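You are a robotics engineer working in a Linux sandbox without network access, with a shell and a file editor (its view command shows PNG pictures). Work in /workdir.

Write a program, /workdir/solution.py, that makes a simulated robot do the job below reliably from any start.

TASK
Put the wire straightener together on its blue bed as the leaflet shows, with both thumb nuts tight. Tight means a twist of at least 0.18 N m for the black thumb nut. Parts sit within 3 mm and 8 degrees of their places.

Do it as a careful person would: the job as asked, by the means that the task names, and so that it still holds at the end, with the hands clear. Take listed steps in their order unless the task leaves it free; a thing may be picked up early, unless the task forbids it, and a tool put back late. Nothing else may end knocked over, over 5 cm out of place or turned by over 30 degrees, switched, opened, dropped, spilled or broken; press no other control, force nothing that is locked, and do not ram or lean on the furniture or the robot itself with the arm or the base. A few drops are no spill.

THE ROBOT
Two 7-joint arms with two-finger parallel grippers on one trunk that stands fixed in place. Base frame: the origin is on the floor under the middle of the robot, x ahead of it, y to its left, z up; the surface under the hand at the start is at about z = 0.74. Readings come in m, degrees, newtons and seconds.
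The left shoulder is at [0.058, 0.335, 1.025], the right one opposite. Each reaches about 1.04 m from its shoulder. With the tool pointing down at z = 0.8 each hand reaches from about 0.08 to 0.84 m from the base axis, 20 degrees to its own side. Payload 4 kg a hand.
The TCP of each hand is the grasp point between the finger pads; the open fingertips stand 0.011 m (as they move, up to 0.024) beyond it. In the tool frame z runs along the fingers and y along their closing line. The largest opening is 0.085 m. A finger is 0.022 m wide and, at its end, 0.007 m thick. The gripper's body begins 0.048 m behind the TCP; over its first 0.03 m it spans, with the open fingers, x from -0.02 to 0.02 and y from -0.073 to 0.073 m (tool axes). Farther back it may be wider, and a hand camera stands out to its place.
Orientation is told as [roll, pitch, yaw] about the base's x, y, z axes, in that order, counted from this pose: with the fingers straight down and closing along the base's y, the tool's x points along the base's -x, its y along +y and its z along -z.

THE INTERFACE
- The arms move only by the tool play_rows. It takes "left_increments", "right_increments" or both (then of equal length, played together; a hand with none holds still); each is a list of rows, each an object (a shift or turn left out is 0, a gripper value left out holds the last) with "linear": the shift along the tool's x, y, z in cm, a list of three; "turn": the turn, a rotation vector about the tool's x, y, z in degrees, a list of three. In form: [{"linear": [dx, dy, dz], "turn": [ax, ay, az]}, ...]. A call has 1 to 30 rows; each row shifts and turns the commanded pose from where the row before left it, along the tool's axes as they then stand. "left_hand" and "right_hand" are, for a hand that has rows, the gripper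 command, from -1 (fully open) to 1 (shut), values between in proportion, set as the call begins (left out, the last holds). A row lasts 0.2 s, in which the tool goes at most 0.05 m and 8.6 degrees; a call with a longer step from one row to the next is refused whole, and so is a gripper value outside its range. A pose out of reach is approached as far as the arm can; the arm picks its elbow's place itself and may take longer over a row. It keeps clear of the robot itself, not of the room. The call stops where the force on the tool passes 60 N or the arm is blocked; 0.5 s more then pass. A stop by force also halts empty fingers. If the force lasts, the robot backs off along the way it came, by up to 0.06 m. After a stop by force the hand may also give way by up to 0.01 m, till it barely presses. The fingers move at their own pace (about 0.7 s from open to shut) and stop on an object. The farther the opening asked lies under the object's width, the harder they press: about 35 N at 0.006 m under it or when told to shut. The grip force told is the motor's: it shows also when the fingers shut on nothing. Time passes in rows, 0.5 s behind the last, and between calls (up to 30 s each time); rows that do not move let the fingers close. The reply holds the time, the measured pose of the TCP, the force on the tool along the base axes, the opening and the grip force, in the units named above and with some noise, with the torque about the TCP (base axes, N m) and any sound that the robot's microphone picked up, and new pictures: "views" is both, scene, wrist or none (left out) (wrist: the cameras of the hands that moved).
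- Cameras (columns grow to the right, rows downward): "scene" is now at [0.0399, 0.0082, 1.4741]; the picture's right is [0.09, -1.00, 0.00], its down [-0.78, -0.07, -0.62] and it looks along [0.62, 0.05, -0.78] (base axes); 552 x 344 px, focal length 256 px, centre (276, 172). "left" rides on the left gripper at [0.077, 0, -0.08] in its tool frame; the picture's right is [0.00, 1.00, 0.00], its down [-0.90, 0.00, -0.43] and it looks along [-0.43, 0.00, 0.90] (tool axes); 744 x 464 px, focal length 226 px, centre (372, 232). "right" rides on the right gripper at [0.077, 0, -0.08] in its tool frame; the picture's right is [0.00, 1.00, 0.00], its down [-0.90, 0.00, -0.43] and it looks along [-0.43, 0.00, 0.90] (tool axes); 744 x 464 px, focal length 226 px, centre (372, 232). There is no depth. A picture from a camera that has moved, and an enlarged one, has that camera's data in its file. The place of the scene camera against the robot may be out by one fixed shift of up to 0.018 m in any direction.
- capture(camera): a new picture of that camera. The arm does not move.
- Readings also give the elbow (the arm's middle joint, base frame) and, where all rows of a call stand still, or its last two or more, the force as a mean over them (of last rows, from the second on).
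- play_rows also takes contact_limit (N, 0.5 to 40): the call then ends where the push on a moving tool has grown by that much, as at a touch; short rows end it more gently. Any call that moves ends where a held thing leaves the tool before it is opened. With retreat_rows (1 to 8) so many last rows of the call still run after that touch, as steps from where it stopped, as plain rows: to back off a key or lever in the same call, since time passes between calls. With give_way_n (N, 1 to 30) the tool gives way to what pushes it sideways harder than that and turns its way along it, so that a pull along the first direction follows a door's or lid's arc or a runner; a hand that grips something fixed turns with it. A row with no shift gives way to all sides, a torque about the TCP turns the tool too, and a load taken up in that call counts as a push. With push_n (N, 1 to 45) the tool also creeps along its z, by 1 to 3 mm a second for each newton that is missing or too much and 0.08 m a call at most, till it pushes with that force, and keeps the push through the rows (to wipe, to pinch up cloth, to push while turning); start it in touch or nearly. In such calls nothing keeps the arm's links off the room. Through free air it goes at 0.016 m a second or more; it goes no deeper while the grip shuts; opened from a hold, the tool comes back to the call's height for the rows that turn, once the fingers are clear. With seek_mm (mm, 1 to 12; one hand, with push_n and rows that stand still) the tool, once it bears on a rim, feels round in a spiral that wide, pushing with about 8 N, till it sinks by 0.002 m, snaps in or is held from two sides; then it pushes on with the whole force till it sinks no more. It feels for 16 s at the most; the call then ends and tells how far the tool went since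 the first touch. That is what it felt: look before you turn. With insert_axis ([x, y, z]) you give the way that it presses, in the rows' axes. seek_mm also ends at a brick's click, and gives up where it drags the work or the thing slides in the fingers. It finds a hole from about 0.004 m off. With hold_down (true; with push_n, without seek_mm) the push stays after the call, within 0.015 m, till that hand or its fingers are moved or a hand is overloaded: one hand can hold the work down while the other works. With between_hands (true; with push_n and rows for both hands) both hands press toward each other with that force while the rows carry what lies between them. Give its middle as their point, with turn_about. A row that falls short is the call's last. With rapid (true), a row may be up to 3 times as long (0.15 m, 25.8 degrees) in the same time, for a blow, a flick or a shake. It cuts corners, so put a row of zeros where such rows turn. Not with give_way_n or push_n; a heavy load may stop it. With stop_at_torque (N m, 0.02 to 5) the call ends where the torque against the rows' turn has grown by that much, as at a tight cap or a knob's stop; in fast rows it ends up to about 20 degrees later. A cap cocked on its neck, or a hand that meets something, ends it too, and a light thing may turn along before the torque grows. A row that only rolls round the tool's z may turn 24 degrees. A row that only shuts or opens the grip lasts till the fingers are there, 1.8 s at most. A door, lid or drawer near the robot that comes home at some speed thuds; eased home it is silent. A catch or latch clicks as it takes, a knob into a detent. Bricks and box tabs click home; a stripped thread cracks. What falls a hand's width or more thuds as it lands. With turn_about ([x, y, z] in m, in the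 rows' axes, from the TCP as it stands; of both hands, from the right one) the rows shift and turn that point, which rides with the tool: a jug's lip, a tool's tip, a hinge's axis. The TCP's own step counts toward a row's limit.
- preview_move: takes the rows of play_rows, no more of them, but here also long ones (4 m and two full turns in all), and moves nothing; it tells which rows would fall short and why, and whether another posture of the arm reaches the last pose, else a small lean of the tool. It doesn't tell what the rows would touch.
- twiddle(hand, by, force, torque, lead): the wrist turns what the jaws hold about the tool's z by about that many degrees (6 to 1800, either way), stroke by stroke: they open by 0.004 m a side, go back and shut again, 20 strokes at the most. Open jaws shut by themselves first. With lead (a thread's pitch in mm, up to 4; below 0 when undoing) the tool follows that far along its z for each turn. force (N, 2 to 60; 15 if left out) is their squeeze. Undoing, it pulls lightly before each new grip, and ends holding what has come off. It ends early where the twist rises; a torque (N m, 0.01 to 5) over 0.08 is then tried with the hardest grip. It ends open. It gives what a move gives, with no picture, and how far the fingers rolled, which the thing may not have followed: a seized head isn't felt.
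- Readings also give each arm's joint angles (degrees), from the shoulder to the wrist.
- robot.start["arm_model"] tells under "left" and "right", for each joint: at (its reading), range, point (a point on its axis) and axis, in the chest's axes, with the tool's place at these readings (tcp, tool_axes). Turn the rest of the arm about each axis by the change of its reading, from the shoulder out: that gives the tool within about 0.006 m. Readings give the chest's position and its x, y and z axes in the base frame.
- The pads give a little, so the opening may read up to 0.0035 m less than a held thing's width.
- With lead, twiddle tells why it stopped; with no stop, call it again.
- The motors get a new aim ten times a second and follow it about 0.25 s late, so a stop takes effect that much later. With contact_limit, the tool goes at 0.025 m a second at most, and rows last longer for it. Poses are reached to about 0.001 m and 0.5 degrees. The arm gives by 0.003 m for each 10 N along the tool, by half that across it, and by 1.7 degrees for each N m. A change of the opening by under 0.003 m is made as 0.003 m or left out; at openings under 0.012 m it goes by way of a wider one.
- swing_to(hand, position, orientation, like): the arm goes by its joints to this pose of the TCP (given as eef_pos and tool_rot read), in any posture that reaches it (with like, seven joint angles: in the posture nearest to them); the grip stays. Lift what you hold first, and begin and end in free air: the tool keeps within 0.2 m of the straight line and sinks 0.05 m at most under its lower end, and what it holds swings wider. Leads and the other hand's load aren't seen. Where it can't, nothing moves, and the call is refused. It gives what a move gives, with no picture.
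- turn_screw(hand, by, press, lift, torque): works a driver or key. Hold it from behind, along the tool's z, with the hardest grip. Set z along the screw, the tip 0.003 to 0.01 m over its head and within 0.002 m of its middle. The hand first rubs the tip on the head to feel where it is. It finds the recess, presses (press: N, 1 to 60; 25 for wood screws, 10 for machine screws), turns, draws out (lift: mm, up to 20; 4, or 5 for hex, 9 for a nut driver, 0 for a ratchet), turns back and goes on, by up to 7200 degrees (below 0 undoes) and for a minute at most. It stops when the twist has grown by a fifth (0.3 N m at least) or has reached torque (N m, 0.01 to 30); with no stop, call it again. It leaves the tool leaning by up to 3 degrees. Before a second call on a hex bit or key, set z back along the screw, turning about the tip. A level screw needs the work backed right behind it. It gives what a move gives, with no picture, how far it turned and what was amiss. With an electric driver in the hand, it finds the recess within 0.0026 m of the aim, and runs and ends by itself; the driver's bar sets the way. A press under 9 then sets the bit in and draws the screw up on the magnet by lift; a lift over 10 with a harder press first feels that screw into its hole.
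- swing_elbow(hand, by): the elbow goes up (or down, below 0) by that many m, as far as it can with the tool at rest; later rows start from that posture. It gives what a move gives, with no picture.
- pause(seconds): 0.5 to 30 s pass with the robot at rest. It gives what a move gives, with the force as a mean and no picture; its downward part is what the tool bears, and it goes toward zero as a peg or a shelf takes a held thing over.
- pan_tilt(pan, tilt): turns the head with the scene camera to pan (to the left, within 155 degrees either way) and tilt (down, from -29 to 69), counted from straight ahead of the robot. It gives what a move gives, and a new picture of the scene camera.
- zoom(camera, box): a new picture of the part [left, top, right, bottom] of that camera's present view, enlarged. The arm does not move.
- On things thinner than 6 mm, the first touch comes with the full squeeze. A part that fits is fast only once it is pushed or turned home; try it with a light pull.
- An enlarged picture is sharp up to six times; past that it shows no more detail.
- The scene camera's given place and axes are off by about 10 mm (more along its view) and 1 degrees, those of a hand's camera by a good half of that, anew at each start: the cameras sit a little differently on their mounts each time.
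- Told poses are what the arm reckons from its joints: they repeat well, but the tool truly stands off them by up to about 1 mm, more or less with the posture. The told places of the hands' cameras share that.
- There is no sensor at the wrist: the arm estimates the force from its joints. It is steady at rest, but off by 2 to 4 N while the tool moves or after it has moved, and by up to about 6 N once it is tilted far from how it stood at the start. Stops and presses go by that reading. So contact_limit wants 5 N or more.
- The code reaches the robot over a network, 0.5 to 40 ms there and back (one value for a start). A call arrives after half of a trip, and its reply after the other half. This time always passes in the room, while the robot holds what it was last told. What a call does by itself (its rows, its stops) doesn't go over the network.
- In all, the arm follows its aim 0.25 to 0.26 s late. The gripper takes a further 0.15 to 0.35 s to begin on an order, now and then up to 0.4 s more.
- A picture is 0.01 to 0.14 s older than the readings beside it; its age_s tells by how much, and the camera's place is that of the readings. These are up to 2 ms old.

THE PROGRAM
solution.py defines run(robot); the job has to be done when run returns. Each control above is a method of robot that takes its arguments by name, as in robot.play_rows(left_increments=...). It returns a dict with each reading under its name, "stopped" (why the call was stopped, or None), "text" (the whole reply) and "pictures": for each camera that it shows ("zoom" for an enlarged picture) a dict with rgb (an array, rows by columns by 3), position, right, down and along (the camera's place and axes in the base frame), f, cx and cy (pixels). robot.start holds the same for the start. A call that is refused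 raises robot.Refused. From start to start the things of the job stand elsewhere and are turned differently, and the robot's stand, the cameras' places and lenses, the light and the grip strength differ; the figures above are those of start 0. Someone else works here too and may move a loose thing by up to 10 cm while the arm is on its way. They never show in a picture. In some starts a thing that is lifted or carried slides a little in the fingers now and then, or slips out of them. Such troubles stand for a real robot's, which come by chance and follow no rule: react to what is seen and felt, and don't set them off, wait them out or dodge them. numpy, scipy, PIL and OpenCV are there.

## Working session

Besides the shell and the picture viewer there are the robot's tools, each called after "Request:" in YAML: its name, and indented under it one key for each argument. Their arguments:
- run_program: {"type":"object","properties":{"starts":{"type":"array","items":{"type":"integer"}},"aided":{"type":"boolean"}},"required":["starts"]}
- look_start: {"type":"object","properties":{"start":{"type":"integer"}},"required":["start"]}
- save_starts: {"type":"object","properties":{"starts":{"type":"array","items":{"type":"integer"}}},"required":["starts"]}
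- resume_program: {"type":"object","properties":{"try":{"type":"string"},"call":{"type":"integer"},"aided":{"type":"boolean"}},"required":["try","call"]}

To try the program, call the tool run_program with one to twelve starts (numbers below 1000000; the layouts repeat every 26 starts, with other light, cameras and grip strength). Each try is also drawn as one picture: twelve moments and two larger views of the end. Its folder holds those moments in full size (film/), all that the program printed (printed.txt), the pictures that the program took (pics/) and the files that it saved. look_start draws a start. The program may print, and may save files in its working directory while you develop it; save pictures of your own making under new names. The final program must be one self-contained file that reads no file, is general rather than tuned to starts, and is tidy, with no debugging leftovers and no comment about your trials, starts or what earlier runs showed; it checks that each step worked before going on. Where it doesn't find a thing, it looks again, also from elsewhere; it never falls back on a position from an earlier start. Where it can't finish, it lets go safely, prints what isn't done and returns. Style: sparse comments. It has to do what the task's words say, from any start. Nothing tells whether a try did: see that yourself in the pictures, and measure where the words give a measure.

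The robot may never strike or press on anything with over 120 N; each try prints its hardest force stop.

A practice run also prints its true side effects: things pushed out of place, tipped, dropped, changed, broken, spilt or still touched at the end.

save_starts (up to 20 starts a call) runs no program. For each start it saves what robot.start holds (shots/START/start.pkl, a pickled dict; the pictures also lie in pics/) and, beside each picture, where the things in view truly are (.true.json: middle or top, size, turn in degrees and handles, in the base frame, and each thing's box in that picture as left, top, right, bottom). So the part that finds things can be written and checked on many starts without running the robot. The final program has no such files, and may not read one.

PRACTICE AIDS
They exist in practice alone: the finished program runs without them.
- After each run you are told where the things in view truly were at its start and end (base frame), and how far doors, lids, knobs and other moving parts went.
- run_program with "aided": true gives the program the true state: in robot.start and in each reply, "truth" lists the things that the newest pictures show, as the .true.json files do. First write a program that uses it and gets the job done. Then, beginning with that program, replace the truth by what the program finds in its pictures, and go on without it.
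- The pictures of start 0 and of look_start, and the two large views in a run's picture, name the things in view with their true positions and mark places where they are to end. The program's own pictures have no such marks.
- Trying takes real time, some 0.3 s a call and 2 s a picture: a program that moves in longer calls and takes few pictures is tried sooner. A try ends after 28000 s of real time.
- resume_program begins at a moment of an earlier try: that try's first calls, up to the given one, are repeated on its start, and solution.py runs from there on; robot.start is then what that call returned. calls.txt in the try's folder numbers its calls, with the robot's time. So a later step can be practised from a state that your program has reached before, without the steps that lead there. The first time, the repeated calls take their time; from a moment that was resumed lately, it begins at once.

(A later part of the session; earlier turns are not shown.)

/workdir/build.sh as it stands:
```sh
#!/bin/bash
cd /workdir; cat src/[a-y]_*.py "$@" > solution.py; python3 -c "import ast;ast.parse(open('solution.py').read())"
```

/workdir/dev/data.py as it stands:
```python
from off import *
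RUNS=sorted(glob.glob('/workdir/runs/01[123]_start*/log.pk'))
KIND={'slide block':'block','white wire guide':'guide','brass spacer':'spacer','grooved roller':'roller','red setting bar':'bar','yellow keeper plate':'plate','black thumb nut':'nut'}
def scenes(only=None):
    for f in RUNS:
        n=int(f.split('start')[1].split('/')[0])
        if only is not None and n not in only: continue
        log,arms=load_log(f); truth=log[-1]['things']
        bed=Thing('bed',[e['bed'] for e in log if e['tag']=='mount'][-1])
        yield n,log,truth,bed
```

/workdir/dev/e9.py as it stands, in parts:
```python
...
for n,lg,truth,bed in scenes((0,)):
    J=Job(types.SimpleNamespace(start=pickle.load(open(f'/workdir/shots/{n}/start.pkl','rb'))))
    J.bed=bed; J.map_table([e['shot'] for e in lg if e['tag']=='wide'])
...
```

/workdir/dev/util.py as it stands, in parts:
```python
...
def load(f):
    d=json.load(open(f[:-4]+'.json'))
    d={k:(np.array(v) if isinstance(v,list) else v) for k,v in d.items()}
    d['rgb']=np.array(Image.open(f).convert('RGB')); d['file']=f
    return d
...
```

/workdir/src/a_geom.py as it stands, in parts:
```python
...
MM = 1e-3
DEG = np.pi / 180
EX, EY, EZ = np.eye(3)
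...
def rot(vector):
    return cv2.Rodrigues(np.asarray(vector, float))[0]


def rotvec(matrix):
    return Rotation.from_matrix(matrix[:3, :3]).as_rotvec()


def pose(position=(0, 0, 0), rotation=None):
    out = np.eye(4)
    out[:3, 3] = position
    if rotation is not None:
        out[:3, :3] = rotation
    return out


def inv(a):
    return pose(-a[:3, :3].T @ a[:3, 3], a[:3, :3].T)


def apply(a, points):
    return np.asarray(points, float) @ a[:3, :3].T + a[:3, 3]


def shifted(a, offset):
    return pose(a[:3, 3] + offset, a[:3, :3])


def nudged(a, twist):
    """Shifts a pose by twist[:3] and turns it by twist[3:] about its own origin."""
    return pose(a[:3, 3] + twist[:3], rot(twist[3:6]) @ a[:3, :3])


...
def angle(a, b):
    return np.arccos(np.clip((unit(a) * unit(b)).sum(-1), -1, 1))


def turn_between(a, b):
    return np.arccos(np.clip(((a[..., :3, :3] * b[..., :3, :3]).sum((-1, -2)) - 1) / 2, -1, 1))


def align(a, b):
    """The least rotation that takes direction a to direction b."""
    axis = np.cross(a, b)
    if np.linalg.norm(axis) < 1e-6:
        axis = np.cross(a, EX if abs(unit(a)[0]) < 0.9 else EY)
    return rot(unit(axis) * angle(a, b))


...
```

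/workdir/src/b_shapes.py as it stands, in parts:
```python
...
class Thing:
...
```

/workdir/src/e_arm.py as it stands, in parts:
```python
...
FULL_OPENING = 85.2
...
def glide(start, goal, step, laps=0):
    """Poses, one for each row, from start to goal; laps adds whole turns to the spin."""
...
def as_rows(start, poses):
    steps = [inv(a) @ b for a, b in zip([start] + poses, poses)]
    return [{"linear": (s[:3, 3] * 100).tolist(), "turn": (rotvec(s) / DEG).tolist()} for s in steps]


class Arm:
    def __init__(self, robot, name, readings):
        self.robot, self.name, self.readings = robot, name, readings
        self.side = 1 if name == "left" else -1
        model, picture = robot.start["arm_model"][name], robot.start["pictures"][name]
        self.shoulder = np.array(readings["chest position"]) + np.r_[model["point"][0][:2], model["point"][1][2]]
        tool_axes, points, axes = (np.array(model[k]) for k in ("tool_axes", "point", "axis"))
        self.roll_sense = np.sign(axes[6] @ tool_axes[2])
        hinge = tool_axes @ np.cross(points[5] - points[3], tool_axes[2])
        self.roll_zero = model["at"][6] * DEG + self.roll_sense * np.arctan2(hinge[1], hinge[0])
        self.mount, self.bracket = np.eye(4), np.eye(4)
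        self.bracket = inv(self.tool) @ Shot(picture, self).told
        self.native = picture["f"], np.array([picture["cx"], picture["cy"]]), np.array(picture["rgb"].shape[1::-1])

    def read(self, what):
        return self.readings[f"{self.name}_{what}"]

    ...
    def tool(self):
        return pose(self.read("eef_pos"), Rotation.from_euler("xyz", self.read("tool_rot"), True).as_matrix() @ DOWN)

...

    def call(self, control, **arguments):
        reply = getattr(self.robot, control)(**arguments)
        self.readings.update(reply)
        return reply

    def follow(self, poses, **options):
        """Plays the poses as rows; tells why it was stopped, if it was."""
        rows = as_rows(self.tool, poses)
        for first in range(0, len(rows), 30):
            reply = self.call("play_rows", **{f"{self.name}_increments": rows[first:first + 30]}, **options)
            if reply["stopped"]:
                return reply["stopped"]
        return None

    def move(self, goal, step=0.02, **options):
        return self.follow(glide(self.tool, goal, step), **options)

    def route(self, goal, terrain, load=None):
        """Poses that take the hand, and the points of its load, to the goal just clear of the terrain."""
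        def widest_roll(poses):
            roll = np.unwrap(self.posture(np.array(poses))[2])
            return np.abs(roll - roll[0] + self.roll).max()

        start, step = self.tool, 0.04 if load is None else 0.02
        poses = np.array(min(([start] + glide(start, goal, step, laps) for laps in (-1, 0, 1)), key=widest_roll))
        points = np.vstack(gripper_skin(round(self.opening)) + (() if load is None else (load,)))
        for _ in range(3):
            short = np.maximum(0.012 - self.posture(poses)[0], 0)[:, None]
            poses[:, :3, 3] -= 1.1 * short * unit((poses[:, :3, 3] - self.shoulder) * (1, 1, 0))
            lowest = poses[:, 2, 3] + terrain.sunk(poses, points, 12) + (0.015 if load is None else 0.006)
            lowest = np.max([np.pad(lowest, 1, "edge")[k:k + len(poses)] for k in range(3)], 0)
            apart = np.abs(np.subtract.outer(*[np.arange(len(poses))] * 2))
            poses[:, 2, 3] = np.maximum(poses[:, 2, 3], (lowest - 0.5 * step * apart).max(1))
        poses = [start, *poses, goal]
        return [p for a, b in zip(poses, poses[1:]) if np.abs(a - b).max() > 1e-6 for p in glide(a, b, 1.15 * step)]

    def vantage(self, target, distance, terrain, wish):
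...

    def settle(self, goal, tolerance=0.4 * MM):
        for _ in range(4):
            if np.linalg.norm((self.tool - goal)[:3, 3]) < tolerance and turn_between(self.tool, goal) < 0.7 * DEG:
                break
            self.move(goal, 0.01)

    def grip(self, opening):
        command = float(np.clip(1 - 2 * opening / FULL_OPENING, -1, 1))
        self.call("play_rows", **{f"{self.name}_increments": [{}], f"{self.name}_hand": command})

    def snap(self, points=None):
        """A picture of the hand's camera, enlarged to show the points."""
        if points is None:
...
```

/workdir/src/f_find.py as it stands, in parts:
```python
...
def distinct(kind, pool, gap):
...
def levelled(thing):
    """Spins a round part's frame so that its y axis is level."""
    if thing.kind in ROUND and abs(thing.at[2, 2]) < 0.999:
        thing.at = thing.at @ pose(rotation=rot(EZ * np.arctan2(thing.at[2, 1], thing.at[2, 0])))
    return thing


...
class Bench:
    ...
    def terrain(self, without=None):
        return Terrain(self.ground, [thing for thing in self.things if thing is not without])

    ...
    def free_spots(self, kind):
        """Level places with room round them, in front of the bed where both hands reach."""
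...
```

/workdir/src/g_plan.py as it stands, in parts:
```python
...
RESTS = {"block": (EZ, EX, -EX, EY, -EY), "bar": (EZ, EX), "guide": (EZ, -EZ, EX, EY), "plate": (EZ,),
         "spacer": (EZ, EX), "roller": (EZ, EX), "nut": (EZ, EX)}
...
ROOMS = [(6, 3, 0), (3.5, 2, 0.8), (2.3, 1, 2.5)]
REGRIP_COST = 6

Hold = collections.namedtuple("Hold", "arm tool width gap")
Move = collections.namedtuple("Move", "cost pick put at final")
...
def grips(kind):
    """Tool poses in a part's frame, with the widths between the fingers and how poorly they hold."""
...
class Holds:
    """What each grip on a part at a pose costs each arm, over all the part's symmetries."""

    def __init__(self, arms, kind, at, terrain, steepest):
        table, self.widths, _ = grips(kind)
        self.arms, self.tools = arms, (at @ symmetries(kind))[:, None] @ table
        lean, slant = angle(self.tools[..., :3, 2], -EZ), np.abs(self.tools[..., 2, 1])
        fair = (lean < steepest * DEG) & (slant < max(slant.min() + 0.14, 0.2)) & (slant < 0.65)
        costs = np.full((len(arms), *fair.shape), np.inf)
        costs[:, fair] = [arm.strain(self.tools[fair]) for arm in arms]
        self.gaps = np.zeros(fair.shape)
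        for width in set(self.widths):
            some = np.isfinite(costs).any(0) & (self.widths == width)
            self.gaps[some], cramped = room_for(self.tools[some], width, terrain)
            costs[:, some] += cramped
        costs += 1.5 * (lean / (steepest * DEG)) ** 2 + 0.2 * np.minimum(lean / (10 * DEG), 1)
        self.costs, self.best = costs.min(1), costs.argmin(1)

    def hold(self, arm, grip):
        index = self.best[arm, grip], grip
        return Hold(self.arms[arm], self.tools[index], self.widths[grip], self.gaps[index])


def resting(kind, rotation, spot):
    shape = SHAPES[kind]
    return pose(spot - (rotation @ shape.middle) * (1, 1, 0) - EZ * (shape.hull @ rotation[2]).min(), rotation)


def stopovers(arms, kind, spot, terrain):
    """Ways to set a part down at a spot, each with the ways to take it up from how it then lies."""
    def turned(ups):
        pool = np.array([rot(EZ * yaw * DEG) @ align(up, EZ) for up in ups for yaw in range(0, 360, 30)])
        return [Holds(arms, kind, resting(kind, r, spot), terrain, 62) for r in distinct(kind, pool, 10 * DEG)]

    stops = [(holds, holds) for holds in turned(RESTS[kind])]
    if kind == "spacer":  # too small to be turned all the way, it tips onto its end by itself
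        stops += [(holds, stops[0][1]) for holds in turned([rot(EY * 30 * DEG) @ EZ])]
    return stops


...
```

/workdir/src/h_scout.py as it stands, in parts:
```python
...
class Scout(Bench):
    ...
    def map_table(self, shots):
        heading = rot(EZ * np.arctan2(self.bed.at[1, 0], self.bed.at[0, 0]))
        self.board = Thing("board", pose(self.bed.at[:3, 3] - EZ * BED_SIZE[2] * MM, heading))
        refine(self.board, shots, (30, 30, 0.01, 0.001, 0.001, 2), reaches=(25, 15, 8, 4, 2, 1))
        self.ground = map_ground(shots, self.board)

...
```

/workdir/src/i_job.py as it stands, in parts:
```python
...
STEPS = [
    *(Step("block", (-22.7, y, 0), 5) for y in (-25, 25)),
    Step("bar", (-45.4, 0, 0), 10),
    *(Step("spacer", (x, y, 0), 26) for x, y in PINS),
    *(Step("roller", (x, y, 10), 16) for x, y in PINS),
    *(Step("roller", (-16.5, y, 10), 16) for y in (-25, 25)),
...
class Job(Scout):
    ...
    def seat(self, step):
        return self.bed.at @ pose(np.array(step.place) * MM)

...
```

```bash
cd /workdir; grep -E "^(==|  )" runs/014_start7/printed.txt | cut -c1-135
```

```text
== (0, 0, 0) limit20 [0. 0. 0.] [0. 0. 0.] [0.3, 0.3, 1.1] 693.2 None 14.8 None
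  l20 [-0.2  0.2 -3.5] [ 0.   0.1 -0. ] [-5.8, 3.3, 12.1] 695.2 None 14.8 None
  up [-0.6  0.1 -8.6] [ 0.   0.1 -0. ] [-2.8, 0.2, -0.1] 696.0 None 14.8 None
== (0, 0, 0) seek [-0.3  0.3 -0.7] [0. 0. 0.] [-0.7, -1.0, 0.9] 698.9 None 14.8 None
  l8 [ -0.8   0.2 -11.7] [ 0.1 -0.   0.1] [-0.8, 0.4, 1.4] 700.2 None 14.8 None
  up [-0.2 -0.7  0.7] [0. 0. 0.] [-0.2, -0.7, 0.2] 701.4 None 14.8 None
== (0, 0, 0) push [0.7 0.2 0.6] [0. 0. 0.] [-0.2, -0.6, 0.3] 704.3 None 14.8 None
  gw [-0.2  0.2 -2.9] [0. 0. 0.] [0.0, -0.4, 2.1] 705.6 stopped in row 5 (left hand): the force on the tool changed by as much as was a
  up [-0.2  0.   0.3] [0. 0. 0.] [-0.8, 0.1, 1.2] 706.4 None 14.8 None
== (1.2, 0, 0) limit20 [ 0.9  0.1 -0.1] [ 0.  -0.   0.1] [-0.3, -1.4, 0.5] 708.6 None 14.8 None
  l20 [ 0.4 -0.2 -2.9] [-0.1 -0.1  0. ] [-5.1, 2.3, 12.1] 710.3 None 14.8 None
  up [ 0.2 -0.1 -3.1] [ 0.   0.1 -0. ] [-4.9, 1.7, 8.9] 711.0 None 14.8 None
== (1.2, 0, 0) seek [ 1.4 -0.4  0.5] [ 0.2  0.2 -0.2] [-0.9, 0.0, 1.9] 714.1 None 14.8 None
  l8 [ 1.6 -0.5 -2.2] [-0.4  0.1  0.4] [-1.6, 1.3, 1.8] 715.6 stopped in row 5 (left hand): the force on the tool changed by as much as
  seek [ -0.5   0.9 -28.6] [-0.7 -0.   0.4] [-0.6, 1.2, 1.1] 721.7 stopped in row 3 (left hand): it sank and bears again, or is held fr
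  up [-0.5  0.5  0.5] [-0.8 -0.1  0.4] [-1.1, 1.1, 0.9] 723.4 None 14.8 None
== (1.2, 0, 0) push [ 1.   0.2 -0.2] [ 0.    0.4  -0.01] [-0.4, 0.4, 1.7] 725.9 None 14.8 None
  gw [ 1.7 -0.6 -2.2] [-0.1  -0.3  -0.09] [-0.8, 1.3, 1.0] 727.2 stopped in row 4 (left hand): the force on the tool changed by as much
  up [ 1.9 -0.4  0. ] [-0.1  -0.3   0.01] [-1.4, 1.2, 0.5] 727.9 None 14.8 None
== (0, -1.2, 0) limit20 [-0.4 -0.7  0.9] [-0.1  -0.3  -0.09] [-1.2, -0.8, 1.3] 731.3 None 14.8 None
  l20 [ -0.6  -0.1 -11.8] [-0.2  0.2 -0. ] [-0.1, 0.3, -0.5] 733.2 None 14.8 None
  up [-0.6 -1.6 -0.7] [ 0.   0.2 -0. ] [-1.4, 0.2, 1.9] 734.3 None 14.8 None
== (0, -1.2, 0) seek [-0.5 -1.6  0.2] [-0.1  0.1 -0. ] [-1.3, 0.4, 0.6] 737.4 None 14.8 None
  l8 [ 1.  -2.1 -2.7] [-0.2 -0.1  0. ] [-1.2, -0.2, -0.1] 739.1 stopped in row 5 (left hand): the force on the tool changed by as much 
  seek [ -0.3   0.8 -28.8] [-0.6  0.1 -0.1] [-1.8, 0.2, 2.4] 745.4 stopped in row 3 (left hand): it sank and bears again, or is held fr
  up [-0.6 -0.1  0.6] [-0.6  0.1 -0.2] [-0.1, 1.1, 1.4] 747.3 None 14.8 None
== (0, -1.2, 0) push [ 0.6 -1.3  0.7] [-0.1  0.1 -0.2] [-0.7, 0.4, 1.1] 750.2 None 14.8 None
  gw [ 0.6 -1.7 -2.7] [-0.1 -0.2  0.3] [-0.3, 1.7, 1.3] 751.8 stopped in row 5 (left hand): the force on the tool changed by as much as
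  up [ 0.7 -1.6 -0.2] [-0.1  -0.3   0.31] [-0.9, 1.2, 0.8] 752.5 None 14.8 None
== (-1.5, 1.0, 0) limit20 [-0.8  0.1 -0.8] [-0.1   0.3  -0.21] [-0.8, 0.2, 1.2] 755.4 None 14.8 None
  l20 [ -1.3   0.7 -11.4] [0.1 0.1 0.3] [1.2, -2.4, 2.1] 757.2 None 14.8 None
  up [-1.9  1.4 -0.2] [0.3 0.2 0.3] [-0.1, 0.1, -0.1] 758.5 None 14.8 None
== (-1.5, 1.0, 0) seek [-1.4  0.9 -0.1] [ 0.2  0.2 -0.2] [0.2, 0.4, 2.1] 761.6 None 14.8 None
  l8 [ -1.3   0.7 -12.5] [-0.2  0.1  0.3] [-0.5, -0.7, 0.3] 762.9 None 14.8 None
  up [-1.3  1.   0.3] [-0.2  0.1  0.3] [-1.8, 0.3, 0.6] 764.1 None 14.8 None
== (-1.5, 1.0, 0) push [-1.3  1.   0.3] [-0.2  0.1  0.3] [-1.8, 0.3, 0.6] 764.1 None 14.8 None
  gw [ -1.1   0.5 -12.2] [ 0.2  0.1 -0.2] [0.2, -3.0, 2.0] 765.6 None 14.8 None
  up [-1.   1.3  0.2] [ 0.3  0.1 -0.1] [-0.3, 0.8, 0.0] 766.9 None 14.8 None
```

```bash
cd /workdir; cat > dev/t_servo.py <<'EOF'


def run(robot):
    R = dict(robot.start)
    arm = Arm.__new__(Arm); arm.robot, arm.name, arm.readings = robot, "left", R
    arm.move(shifted(arm.tool, 0.03 * EZ))
    arm.call("pause", seconds=2)
    C = arm.tool
    def rep(tag):
        print(tag.ljust(26), np.round((arm.tool - C)[:3, 3] / MM, 2), np.round(rotvec(arm.tool @ inv(C)) / DEG, 2), round(R["time"], 1), R["stopped"])
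    rng = np.random.default_rng(0)
    for k in range(16):
        d = [np.array([0, 0, -10]), np.array([0, 0, 10]), rng.normal(size=3) * 0.7, rng.normal(size=3) * 0.7][k % 4] * MM
        goal = shifted(C, d)
        rows = as_rows(C, glide(C, goal, 0.003)); C = goal
        arm.call("play_rows", left_increments=rows); rep(f"move {np.round(d / MM, 1)}")
        if k >= 8:
            arm.call("play_rows", left_increments=[{}] * 3); rep("  still")
            arm.call("pause", seconds=2); rep("  pause")
EOF
./build.sh dev/t_servo.py
```

```text
(no output)
```

Request:
resume_program:
  try: "013_start7"
  call: 330
  aided: true

```text
start 7: the program ran to its end; ended at 742 s after 34 calls; force stops 0; side effects: ws spacer1 is still touched; picture: runs/015_start7/film.png
truly, at the start (base frame, m): slide block middle [0.593, 0.141, 0.771], turned -31.0 degrees; white wire guide middle [0.567, -0.057, 0.773], turned 165.0 degrees; slide block middle [0.579, 0.225, 0.771], turned -90.0 degrees; white wire guide middle [0.521, -0.243, 0.773], turned 74.0 degrees; brass spacer middle [0.779, 0.056, 0.763], turned -161.0 degrees; brass spacer middle [0.62, 0.345, 0.763], turned -26.0 degrees; brass spacer middle [0.814, 0.34, 0.763], turned 40.0 degrees; grooved roller middle [0.763, -0.12, 0.765], turned -51.0 degrees; grooved roller middle [0.668, 0.369, 0.765], turned -66.0 degrees; grooved roller middle [0.668, 0.305, 0.765], turned -84.0 degrees; grooved roller middle [0.803, 0.293, 0.765], turned 129.0 degrees; grooved roller middle [0.766, 0.368, 0.765], turned 134.0 degrees; red setting bar middle [0.735, -0.21, 0.771], turned -5.0 degrees; yellow keeper plate middle [0.75, -0.33, 0.773], turned -90.0 degrees; black thumb nut middle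 [0.678, -0.375, 0.766], turned 37.0 degrees; black thumb nut middle [0.662, -0.449, 0.766], turned 44.0 degrees
truly, at the end (base frame, m): slide block middle [0.632, -0.065, 0.788], turned -90.0 degrees; white wire guide middle [0.567, -0.057, 0.773], turned 165.0 degrees; slide block middle [0.632, -0.015, 0.788], turned -90.0 degrees; white wire guide middle [0.521, -0.243, 0.773], turned 74.0 degrees; brass spacer middle [0.672, -0.09, 0.78], turned 7.0 degrees; brass spacer middle [0.669, 0.01, 0.843], turned 68.0 degrees; brass spacer middle [0.672, -0.039, 0.78], turned -159.0 degrees; grooved roller middle [0.763, -0.12, 0.765], turned -51.0 degrees; grooved roller middle [0.668, 0.369, 0.765], turned -66.0 degrees; grooved roller middle [0.668, 0.305, 0.765], turned -84.0 degrees; grooved roller middle [0.803, 0.293, 0.765], turned 129.0 degrees; grooved roller middle [0.766, 0.368, 0.765], turned 134.0 degrees; red setting bar middle [0.609, -0.04, 0.788], turned -90.0 degrees; yellow keeper plate middle [0.75, -0.33, 0.773], turned -90.0 degrees; black thumb nut middle [0.678, -0.375, 0.766], turned 37.0 degrees; black thumb nut middle [0.662, -0.449, 0.766], turned 44.0 degrees
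move [  0.   0. -10.]      [-0.6 -0.2  0.1] [ 0.1 -0.   0.1] 698.0 None
move [ 0.  0. 10.]         [-0.3  0.   0.6] [0. 0. 0.] 699.4 None
move [-1.6 -0.2 -0.9]      [0.03 0.05 0.47] [0. 0. 0.] 700.1 None
move [ 1.  -0.5  0.2]      [ 0.37 -0.38  0.13] [ 0.  -0.   0.1] 700.8 None
move [  0.   0. -10.]      [-0.63  0.22  0.33] [ 0.1 -0.  -0. ] 702.1 None
move [ 0.  0. 10.]         [-0.13 -0.08  0.53] [0. 0. 0.] 703.5 None
move [-0.5 -0.1  0.5]      [ 0.43  0.01 -0.12] [0. 0. 0.] 704.2 None
move [-0.2  1.   1.4]      [-0.25 -0.01  0.81] [0. 0. 0.] 705.0 None
move [  0.   0. -10.]      [-0.05 -0.21  0.21] [0. 0. 0.] 706.3 None
  still                    [-0.05 -0.31  0.51] [0. 0. 0.] 707.4 None
  pause                    [-0.05 -0.31  0.41] [0. 0. 0.] 710.0 None
move [ 0.  0. 10.]         [-0.05 -0.21  0.41] [0. 0. 0.] 711.3 None
  still                    [ 0.05 -0.11  0.21] [0. 0. 0.] 712.4 None
  pause                    [-0.05 -0.11  0.21] [0. 0. 0.] 715.0 None
move [-0.3 -0.8  1.2]      [-0.55 -0.39  0.59] [0. 0. 0.] 715.7 None
  still                    [-0.45 -0.19  0.59] [0. 0. 0.] 716.8 None
  pause                    [-0.45 -0.19  0.59] [0. 0. 0.] 719.3 None
move [-1.5  0.   0.5]      [ 0.2  -0.23  0.51] [-0.  -0.1  0. ] 720.1 None
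  still                    [ 0.1  -0.23  0.21] [0. 0. 0.] 721.2 None
  pause                    [ 0.1  -0.23  0.31] [0. 0. 0.] 723.7 None
move [  0.   0. -10.]      [-0.    0.17  0.41] [ 0.1 -0.   0.1] 725.0 None
  still                    [-0.2  -0.13  0.51] [0. 0. 0.] 726.2 None
  pause                    [-0.2  -0.13  0.41] [0. 0. 0.] 728.7 None
move [ 0.  0. 10.]         [ 0.1  -0.03  0.31] [0. 0. 0.] 730.0 None
  still                    [0.2  0.17 0.21] [0. 0. 0.] 731.2 None
  pause                    [0.2  0.17 0.31] [0. 0. 0.] 733.7 None
move [-0.9  0.4  0.4]      [ 0.29 -0.07  1.  ] [ 0.  -0.   0.1] 734.4 None
  still                    [ 0.09 -0.27  0.5 ] [0. 0. 0.] 735.6 None
  pause                    [ 0.09 -0.27  0.6 ] [0. 0. 0.] 738.1 None
move [-0.5  0.2  0.7]      [-0.39 -0.64  1.28] [-0.  -0.1  0. ] 738.8 None
  still                    [-0.39 -0.54  0.98] [0. 0. 0.] 739.9 None
  pause                    [-0.39 -0.54  1.08] [0. 0. 0.] 742.5 None
```

```bash
cd /workdir; cat runs/015_start7/printed.txt | cut -c1-135
```

```text
move [  0.   0. -10.]      [-0.6 -0.2  0.1] [ 0.1 -0.   0.1] 698.0 None
move [ 0.  0. 10.]         [-0.3  0.   0.6] [0. 0. 0.] 699.4 None
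move [-1.6 -0.2 -0.9]      [0.03 0.05 0.47] [0. 0. 0.] 700.1 None
move [ 1.  -0.5  0.2]      [ 0.37 -0.38  0.13] [ 0.  -0.   0.1] 700.8 None
move [  0.   0. -10.]      [-0.63  0.22  0.33] [ 0.1 -0.  -0. ] 702.1 None
move [ 0.  0. 10.]         [-0.13 -0.08  0.53] [0. 0. 0.] 703.5 None
move [-0.5 -0.1  0.5]      [ 0.43  0.01 -0.12] [0. 0. 0.] 704.2 None
move [-0.2  1.   1.4]      [-0.25 -0.01  0.81] [0. 0. 0.] 705.0 None
move [  0.   0. -10.]      [-0.05 -0.21  0.21] [0. 0. 0.] 706.3 None
  still                    [-0.05 -0.31  0.51] [0. 0. 0.] 707.4 None
  pause                    [-0.05 -0.31  0.41] [0. 0. 0.] 710.0 None
move [ 0.  0. 10.]         [-0.05 -0.21  0.41] [0. 0. 0.] 711.3 None
  still                    [ 0.05 -0.11  0.21] [0. 0. 0.] 712.4 None
  pause                    [-0.05 -0.11  0.21] [0. 0. 0.] 715.0 None
move [-0.3 -0.8  1.2]      [-0.55 -0.39  0.59] [0. 0. 0.] 715.7 None
  still                    [-0.45 -0.19  0.59] [0. 0. 0.] 716.8 None
  pause                    [-0.45 -0.19  0.59] [0. 0. 0.] 719.3 None
move [-1.5  0.   0.5]      [ 0.2  -0.23  0.51] [-0.  -0.1  0. ] 720.1 None
  still                    [ 0.1  -0.23  0.21] [0. 0. 0.] 721.2 None
  pause                    [ 0.1  -0.23  0.31] [0. 0. 0.] 723.7 None
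move [  0.   0. -10.]      [-0.    0.17  0.41] [ 0.1 -0.   0.1] 725.0 None
  still                    [-0.2  -0.13  0.51] [0. 0. 0.] 726.2 None
  pause                    [-0.2  -0.13  0.41] [0. 0. 0.] 728.7 None
move [ 0.  0. 10.]         [ 0.1  -0.03  0.31] [0. 0. 0.] 730.0 None
  still                    [0.2  0.17 0.21] [0. 0. 0.] 731.2 None
  pause                    [0.2  0.17 0.31] [0. 0. 0.] 733.7 None
move [-0.9  0.4  0.4]      [ 0.29 -0.07  1.  ] [ 0.  -0.   0.1] 734.4 None
  still                    [ 0.09 -0.27  0.5 ] [0. 0. 0.] 735.6 None
  pause                    [ 0.09 -0.27  0.6 ] [0. 0. 0.] 738.1 None
move [-0.5  0.2  0.7]      [-0.39 -0.64  1.28] [-0.  -0.1  0. ] 738.8 None
  still                    [-0.39 -0.54  0.98] [0. 0. 0.] 739.9 None
  pause                    [-0.39 -0.54  1.08] [0. 0. 0.] 742.5 None
```

```bash
cd /workdir; cat > dev/t_servo.py <<'EOF'


def run(robot):
    R = dict(robot.start)
    arm = Arm.__new__(Arm); arm.robot, arm.name, arm.readings = robot, "left", R
    arm.move(shifted(arm.tool, 0.12 * EZ))
    C = arm.tool
    def rep(tag):
        print(tag.ljust(26), np.round((arm.tool - C)[:3, 3] / MM, 2), np.round(rotvec(arm.tool @ inv(C)) / DEG, 2), round(R["time"], 1), R["stopped"], [k for k in R if not k.startswith(("left", "right", "chest", "head"))], R["text"].split("head pan")[-1][:300].replace("\n", " | "))
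    for d in ((0.25, 0, 0), (-0.02, 0, 0), (-0.05, 0, 0), (-0.18, 0, 0)):
        goal = shifted(C, np.array(d))
        rows = as_rows(C, glide(C, goal, 0.03)); C = goal
        arm.call("play_rows", left_increments=rows); rep(f"move {d}")
    C = arm.tool
    for a in (-170, -100, 20, 100, 150):
        goal = C @ pose(rotation=rot(EZ * a * DEG))
        rows = as_rows(C, glide(C, goal, 0.03)); C = goal
        arm.call("play_rows", left_increments=rows); rep(f"roll {a} {arm.roll / DEG}")
EOF
./build.sh dev/t_servo.py
```

```text
(no output)
```

Request:
resume_program:
  try: "013_start7"
  call: 330
  aided: false

```text
start 7: the program ran to its end; ended at 715 s after 10 calls; force stops 0; side effects: none; picture: runs/016_start7/film.png
truly, at the start (base frame, m): slide block middle [0.593, 0.141, 0.771], turned -31.0 degrees; white wire guide middle [0.567, -0.057, 0.773], turned 165.0 degrees; slide block middle [0.579, 0.225, 0.771], turned -90.0 degrees; white wire guide middle [0.521, -0.243, 0.773], turned 74.0 degrees; brass spacer middle [0.779, 0.056, 0.763], turned -161.0 degrees; brass spacer middle [0.62, 0.345, 0.763], turned -26.0 degrees; brass spacer middle [0.814, 0.34, 0.763], turned 40.0 degrees; grooved roller middle [0.763, -0.12, 0.765], turned -51.0 degrees; grooved roller middle [0.668, 0.369, 0.765], turned -66.0 degrees; grooved roller middle [0.668, 0.305, 0.765], turned -84.0 degrees; grooved roller middle [0.803, 0.293, 0.765], turned 129.0 degrees; grooved roller middle [0.766, 0.368, 0.765], turned 134.0 degrees; red setting bar middle [0.735, -0.21, 0.771], turned -5.0 degrees; yellow keeper plate middle [0.75, -0.33, 0.773], turned -90.0 degrees; black thumb nut middle [0.678, -0.375, 0.766], turned 37.0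 degrees; black thumb nut middle [0.662, -0.449, 0.766], turned 44.0 degrees
truly, at the end (base frame, m): slide block middle [0.632, -0.065, 0.788], turned -90.0 degrees; white wire guide middle [0.567, -0.057, 0.773], turned 165.0 degrees; slide block middle [0.632, -0.015, 0.788], turned -90.0 degrees; white wire guide middle [0.521, -0.243, 0.773], turned 74.0 degrees; brass spacer middle [0.672, -0.09, 0.78], turned 7.0 degrees; brass spacer middle [0.442, 0.019, 0.745], turned -120.0 degrees; brass spacer middle [0.672, -0.039, 0.78], turned -159.0 degrees; grooved roller middle [0.763, -0.12, 0.765], turned -51.0 degrees; grooved roller middle [0.668, 0.369, 0.765], turned -66.0 degrees; grooved roller middle [0.668, 0.305, 0.765], turned -84.0 degrees; grooved roller middle [0.803, 0.293, 0.765], turned 129.0 degrees; grooved roller middle [0.766, 0.368, 0.765], turned 134.0 degrees; red setting bar middle [0.609, -0.04, 0.788], turned -90.0 degrees; yellow keeper plate middle [0.75, -0.33, 0.773], turned -90.0 degrees; black thumb nut middle [0.678, -0.375, 0.766], turned 37.0 degrees; black thumb nut middle [0.662, -0.449, 0.766], turned 44.0 degrees
move (0.25, 0, 0)          [-233.     0.6   -1.1] [-0.1  -0.3   0.01] 696.2 None ['stopped', 'text', 'time', 'pictures', 'arm_model'] , tilt: [2.0, 48.9]
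move (-0.02, 0, 0)         [-232.7    0.7   -0.7] [-0.2  -0.3   0.11] 697.2 None ['stopped', 'text', 'time', 'pictures', 'arm_model'] , tilt: [2.0, 48.9]
move (-0.05, 0, 0)         [-232.4    1.5   -1.5] [-0.2 -0.2  0.1] 698.3 None ['stopped', 'text', 'time', 'pictures', 'arm_model'] , tilt: [2.0, 48.9]
move (-0.18, 0, 0)         [-233.1    0.9   -2.2] [-0.2  -0.3   0.01] 700.2 None ['stopped', 'text', 'time', 'pictures', 'arm_model'] , tilt: [2.0, 48.9]
roll -170 -117.0           [0.1 0.1 0.4] [-0.15 -0.02  0.1 ] 705.4 stopped in row 21 (left hand): the held thing left the tool; the commanded pose is now the measured one ['stopped', 'text', 'time', 'pictures', 'arm_model', 'heard', 'stopped in row 21 (left hand)'] , tilt: [2.0, 48.9] | heard: thud | stopped in row 21 (left hand): the held thing left the tool; the commanded pose is now the measured one
roll -100 -123.4           [-0.2  0.3  0.3] [  1.2   -2.56 -92.66] 706.1 stopped in row 2 (left hand): the held thing left the tool; the commanded pose is now the measured one ['stopped', 'text', 'time', 'pictures', 'arm_model', 'heard', 'stopped in row 21 (left hand)', 'stopped in row 2 (left hand)'] , tilt: [2.0, 48.9] | stopped in row 2 (left hand): the held thing left the tool; the commanded pose is now the measured one
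roll 20 -105.5             [0.3 0.1 0.2] [  0.87  -2.63 -92.55] 707.2 None ['stopped', 'text', 'time', 'pictures', 'arm_model', 'heard', 'stopped in row 21 (left hand)', 'stopped in row 2 (left hand)'] , tilt: [2.0, 48.9]
roll 100 -16.9             [-0.5  0.2  0.1] [  1.08  -2.33 -92.78] 710.4 None ['stopped', 'text', 'time', 'pictures', 'arm_model', 'heard', 'stopped in row 21 (left hand)', 'stopped in row 2 (left hand)'] , tilt: [2.0, 48.9]
roll 150 111.6             [0.2 0.4 0.3] [  1.28  -2.8  -92.48] 714.7 None ['stopped', 'text', 'time', 'pictures', 'arm_model', 'heard', 'stopped in row 21 (left hand)', 'stopped in row 2 (left hand)'] , tilt: [2.0, 48.9]
```

```bash
cd /workdir; ls runs; grep -n -i -B3 -A28 "twiddle" dev/t_mech.py | head -90; grep -h -i -E "twid|twist|rolled" runs/00[5-9]*/printed.txt runs/010*/printed.txt | cut -c1-260 | head -20
```

```text
001_start0
003_start0
004_start0
005_start0
006_start0
007_start1
008_start12
009_start38
009_start64
009_start90
010_start1
011_start11
011_start8
012_start0
012_start10
012_start2
012_start3
012_start4
012_start5
012_start6
012_start9
013_start1
013_start7
014_start7
015_start7
016_start7
27-        s=arm.move(shifted(d,-EZ*drop*MM),step=0.004,contact_limit=8); rep(arm,' down',d)
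28-        if name=='nut':
29-            for k in range(3):
30:                r=arm.call('twiddle',hand=arm.name,by=1800,lead=1.0,torque=0.25); print({k:v for k,v in r.items() if not k.startswith(('left','right','text','chest','head','truth','pictures'))}); rep(arm,' tw',d)
31-                arm.snap(apply(arm.tool,[[0.03,0.03,0.02],[-0.03,-0.03,0.02]]))
32-        else:
33-            arm.grip(width+rel); rep(arm,' open',d)
34-        arm.move(shifted(arm.tool,EZ*0.08))
35-    go(R,T((0.42,-0.36,1.0),-45))
36-    # fingertip touch
37-    for w in (0,32):
38-        L.grip(w); go(L,T((0.54,0.12,0.80),20)); L.move(T((0.54,0.12,0.77),20),step=0.002,contact_limit=5); rep(L,'touch'); print('  tip',L.tool[2,3]*1000-758,finger_tip(L.opening)); L.move(T((0.54,0.12,0.86),20))
39-    job(R,'bar',(0.65,-0.18,0.758),-90,7,12,(-45.3,0,0),-90,1,6)
40-    go(R,T((0.42,-0.36,1.0),-45))
41-    job(L,'spacer',(0.684,0.164,0.758),30,16,1.5,(17,50,0),90,1,26)
42-    job(L,'roller',(0.612,0.173,0.758),30,32,2,(17,50,10),90,1,16)
43-    go(L,T((0.42,0.36,1.0),45))
44-    job(R,'guide',(0.547,-0.029,0.758),-118,20,14,(0,-110,0),-90,1,9)
45-    job(R,'plate',(0.75,-0.28,0.770),-90,56,-3,(0,0,26.5),-90,1,16)
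46-    job(R,'nut',(0.683,-0.3,0.758),-60,26,4,(-17,-81,32.5),-90,0,10)
47-    go(R,T((0.42,-0.36,1.0),-45))
{'stopped': 'the jaws are shut, and hold nothing', 'time': 127.3, 'fingers rolled': 0.0, 'strokes': 0, 'truth': [{'name': 'slide block', 'centre': [0.6, 0.403, 0.771], 'size': [0.02, 0.036, 0.026], 'yaw': 120.0, 'tilt': 0, 'foot_top_z': [0.758, 0.784]}, {'name
fingers rolled: 0.0
{'stopped': 'the jaws are shut, and hold nothing', 'time': 129.4, 'fingers rolled': 0.0, 'strokes': 0, 'truth': [{'name': 'slide block', 'centre': [0.6, 0.403, 0.771], 'size': [0.02, 0.036, 0.026], 'yaw': 120.0, 'tilt': 0, 'foot_top_z': [0.758, 0.784]}, {'name
{'stopped': 'the jaws are shut, and hold nothing', 'time': 131.5, 'fingers rolled': 0.0, 'strokes': 0, 'truth': [{'name': 'slide block', 'centre': [0.6, 0.403, 0.771], 'size': [0.02, 0.036, 0.026], 'yaw': 120.0, 'tilt': 0, 'foot_top_z': [0.758, 0.784]}, {'name
{'stopped': None, 'time': 182.6, 'fingers rolled': 970.0, 'strokes': 6}
{'stopped': None, 'time': 242.4, 'fingers rolled': 710.0, 'strokes': 5}
{'stopped': 'the twist at the wrist rose to the torque asked for', 'time': 294.9, 'fingers rolled': 475.0, 'strokes': 5}
 tw t 294.9 pos [637.5 -70.3 837.8] [-0.5  0.7  1.7] w 39.3 F [-1.8, 0.5, 2.1] g 0.1 the twist at the wrist rose to the torque asked for
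{'stopped': None, 'time': 176.6, 'fingers rolled': 970.0, 'strokes': 6}
{'stopped': None, 'time': 250.3, 'fingers rolled': 890.0, 'strokes': 6}
{'stopped': 'the twist at the wrist rose to the torque asked for', 'time': 289.9, 'fingers rolled': 296.0, 'strokes': 4}
 tw t 289.9 pos [638.2 -71.3 838.3] [ 0.2 -0.3  2.2] w 39.2 F [1.8, -0.2, 1.8] g 0.1 the twist at the wrist rose to the torque asked for
{'stopped': None, 'time': 181.8, 'fingers rolled': 970.0, 'strokes': 6}
{'stopped': None, 'time': 253.8, 'fingers rolled': 890.0, 'strokes': 6}
{'stopped': 'the twist at the wrist rose to the torque asked for', 'time': 293.2, 'fingers rolled': 322.0, 'strokes': 4}
 tw t 293.2 pos [638.  -71.6 837. ] [ 0.  -0.6  0.9] w 39.7 F [-0.1, 1.2, -0.7] g 0.0 the twist at the wrist rose to the torque asked for
```

```bash
cd /workdir; cp -r src /tmp/src_v1; python3 - <<'EOF'
import re
def sub(path, old, new, count=1):
    s = open(path).read()
    assert old in s, (path, old)
    open(path, 'w').write(s.replace(old, new, count))

p = 'src/e_arm.py'
sub(p, '''        self.native = picture["f"], np.array([picture["cx"], picture["cy"]]), np.array(picture["rgb"].shape[1::-1])
''', '''        self.native = picture["f"], np.array([picture["cx"], picture["cy"]]), np.array(picture["rgb"].shape[1::-1])
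        self.aim = self.tool  # the commanded pose, from which rows count
''')
sub(p, '''    def call(self, control, **arguments):
        reply = getattr(self.robot, control)(**arguments)
        self.readings.update(reply)
        return reply

    def follow(self, poses, **options):
        """Plays the poses as rows; tells why it was stopped, if it was."""
        rows = as_rows(self.tool, poses)
        for first in range(0, len(rows), 30):
            reply = self.call("play_rows", **{f"{self.name}_increments": rows[first:first + 30]}, **options)
            if reply["stopped"]:
                return reply["stopped"]
        return None

    def move(self, goal, step=0.02, **options):
        return self.follow(glide(self.tool, goal, step), **options)
''', '''    def is_at(self, goal, tolerance=2 * MM):
        return np.linalg.norm((self.tool - goal)[:3, 3]) < tolerance and turn_between(self.tool, goal) < 10 * tolerance

    def call(self, control, **arguments):
        reply = getattr(self.robot, control)(**arguments)
        self.readings.update(reply)
        if reply["stopped"] or control != "play_rows" or "push_n" in arguments:
            self.aim = self.tool
        return reply

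    def play(self, rows, **options):
        return self.call("play_rows", **{f"{self.name}_increments": rows}, **options)["stopped"]

    def follow(self, poses, **options):
        """Plays the poses as rows; tells whether the tool got to the last."""
        for first in range(0, len(poses), 30):
            some = poses[first:first + 30]
            if self.play(as_rows(self.aim, some), **options):
                return False
            if not self.is_at(some[-1]):
                self.aim = some[-1] if "contact_limit" in options else self.tool
                return False
            self.aim = nudged(some[-1], 0.25 * np.r_[(self.tool - some[-1])[:3, 3], rotvec(self.tool @ inv(some[-1]))])
        return True

    def move(self, goal, step=0.02, **options):
        return self.follow(glide(self.aim, goal, step), **options)
''')
sub(p, "start, step = self.tool, 0.04 if load is None else 0.02", "start, step = self.aim, 0.04 if load is None else 0.02")
sub(p, '''        return [p for a, b in zip(poses, poses[1:]) if np.abs(a - b).max() > 1e-6 for p in glide(a, b, 1.15 * step)]
''', '''        return [p for a, b in zip(poses, poses[1:]) if np.abs(a - b).max() > 1e-6 for p in glide(a, b, 1.15 * step)]
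''')
sub(p, '''    def settle(self, goal, tolerance=0.4 * MM):
        for _ in range(4):
            if np.linalg.norm((self.tool - goal)[:3, 3]) < tolerance and turn_between(self.tool, goal) < 0.7 * DEG:
                break
            self.move(goal, 0.01)

    def grip(self, opening):
        command = float(np.clip(1 - 2 * opening / FULL_OPENING, -1, 1))
        self.call("play_rows", **{f"{self.name}_increments": [{}], f"{self.name}_hand": command})
''', '''    def grip(self, opening):
        self.play([{}], **{f"{self.name}_hand": float(np.clip(1 - 2 * opening / FULL_OPENING, -1, 1))})

    def holds(self, width):
        return max(width - 3.8, 3) < self.opening < width + 3
''')

p = 'src/g_plan.py'
s = open(p).read()
i = s.index('def stopovers(')
s = s[:i] + '''def lying(kind, ups, spot):
    """The poses in which a part can lie at a spot, with one of the directions pointing up."""
    return [resting(kind, rot(EZ * yaw * DEG) @ align(up, EZ), spot) for up in ups for yaw in range(0, 360, 30)]


def stopovers(arms, kind, spot, terrain):
    rotations = distinct(kind, np.array(lying(kind, RESTS[kind], spot))[:, :3, :3], 10 * DEG)
    return [Holds(arms, kind, resting(kind, rotation, spot), terrain, 62) for rotation in rotations]


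def plan(arms, thing, seat, terrain, spots, whim):
    """The first move of the cheapest way to bring a part to its seat, if need be by way of a free spot.

    whim scatters the costs, so that what has failed isn't tried again and again.
    """
    kind, chance = thing.kind, np.random.default_rng(round(100 * whim))
    poor, pick = grips(kind)[2], Holds(arms, kind, thing.at, terrain, 62)
    finals = [Holds(arms, kind, shifted(seat, EZ * height * MM), terrain, 32, 3 * (height > 0))
              for height in RELEASES.get(kind, (0,))]
    targets, onward = finals, np.array([put.costs for put in finals])
    for spot in spots:
        if (pick.costs + poor + onward).min() < REGRIP_COST + 1:
            break
        stops = stopovers(arms, kind, spot, terrain)
        targets, onward = finals + stops, onward[:len(finals)]
        for _ in range(3):
            rest = [stop.costs + REGRIP_COST + (stop.costs + poor + onward.min(0)).min() for stop in stops]
            onward = np.concatenate([onward[:len(finals)], rest])
        if np.isfinite(pick.costs + onward).any():
            break
    total = pick.costs + poor + onward + whim * (chance.random(len(poor)) + chance.random((len(arms), 1)))
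    target, arm, grip = np.unravel_index(total.argmin(), total.shape)
    pick, put = pick.hold(arm, grip), targets[target].hold(arm, grip)
    return Move(total.min(), pick, put, put.tool @ inv(pick.tool) @ thing.at, target < len(finals))
'''
open(p, 'w').write(s)
sub(p, "def __init__(self, arms, kind, at, terrain, steepest):", "def __init__(self, arms, kind, at, terrain, steepest, extra=0):")
sub(p, "costs += 1.5 * (lean", "costs += extra + 1.5 * (lean")
sub(p, "REGRIP_COST = 6\n", "# How far above its seat a part may be let go, to slide down its pin (mm).\nRELEASES = {\"spacer\": (0, 10), \"roller\": (0, 5)}\nREGRIP_COST = 6\n")
EOF
cat > dev/e10.py <<'EOF'
from data import *
import time
for n,lg,truth,bed in scenes((0,)):
    J=Job(types.SimpleNamespace(start=pickle.load(open(f'/workdir/shots/{n}/start.pkl','rb'))))
    J.bed=bed; J.map_table([e['shot'] for e in lg if e['tag']=='wide'])
    for kind,up in [(k,u) for k in sys.argv[1:] for u in (EX,EY,-EZ)]:
      step=[s for s in STEPS if s.kind==kind][-1]
      J.fitted=[Thing(s.kind,J.seat(s)) for s in STEPS[:STEPS.index(step)]]
      for spot in ((0.568,-0.068),(0.8,0.3),(0.56,0.35)):
        for yaw in (0,50,100):
            th=levelled(Thing(kind,resting(kind,rot(EZ*yaw*DEG)@align(up,EZ),np.r_[spot,J.board.at[2,3]]))); J.loose=[th]
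            s=''; t0=time.time()
            for _ in range(5):
                m=plan(J.arms,th,J.seat(step),J.terrain(th),J.free_spots(step.kind),0)
                s+=f" | {m.pick.arm.name[0]} c{m.cost:.1f} {angle(m.pick.tool[:3,2],-EZ)/DEG:.0f}>{angle(m.put.tool[:3,2],-EZ)/DEG:.0f} g{m.pick.gap},{m.put.gap} z{(apply(m.at,th.shape.middle)-bed.at[:3,3])[2]/MM:.0f}"
                if m.final or m.cost==np.inf: break
                th.at=m.at
            print(kind,up,spot,yaw,s,round(time.time()-t0,1))
      if kind=='spacer': break
EOF
cd dev; python3 e10.py spacer
```

```text
spacer [1. 0. 0.] (0.568, -0.068) 0  | l cinf 180>90 g0.0,0.0 z5 14.6
spacer [1. 0. 0.] (0.568, -0.068) 50  | l cinf 180>90 g0.0,0.0 z5 13.8
spacer [1. 0. 0.] (0.568, -0.068) 100  | l cinf 180>90 g0.0,0.0 z5 11.9
spacer [1. 0. 0.] (0.8, 0.3) 0  | l c6.9 60>30 g6.0,6.0 z15 2.4
spacer [1. 0. 0.] (0.8, 0.3) 50  | l c12.4 30>60 g6.0,6.0 z-13 | l c0.9 0>0 g6.0,6.0 z5 15.3
spacer [1. 0. 0.] (0.8, 0.3) 100  | l c11.8 39>51 g6.0,6.0 z-31 | l c0.9 0>0 g6.0,6.0 z5 11.6
spacer [1. 0. 0.] (0.56, 0.35) 0  | l c15.0 0>0 g6.0,6.0 z-10 | l c8.9 60>30 g6.0,6.0 z15 17.1
spacer [1. 0. 0.] (0.56, 0.35) 50  | r c7.1 60>30 g6.0,6.0 z15 6.6
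spacer [1. 0. 0.] (0.56, 0.35) 100  | r c6.9 60>30 g6.0,6.0 z15 4.7
```

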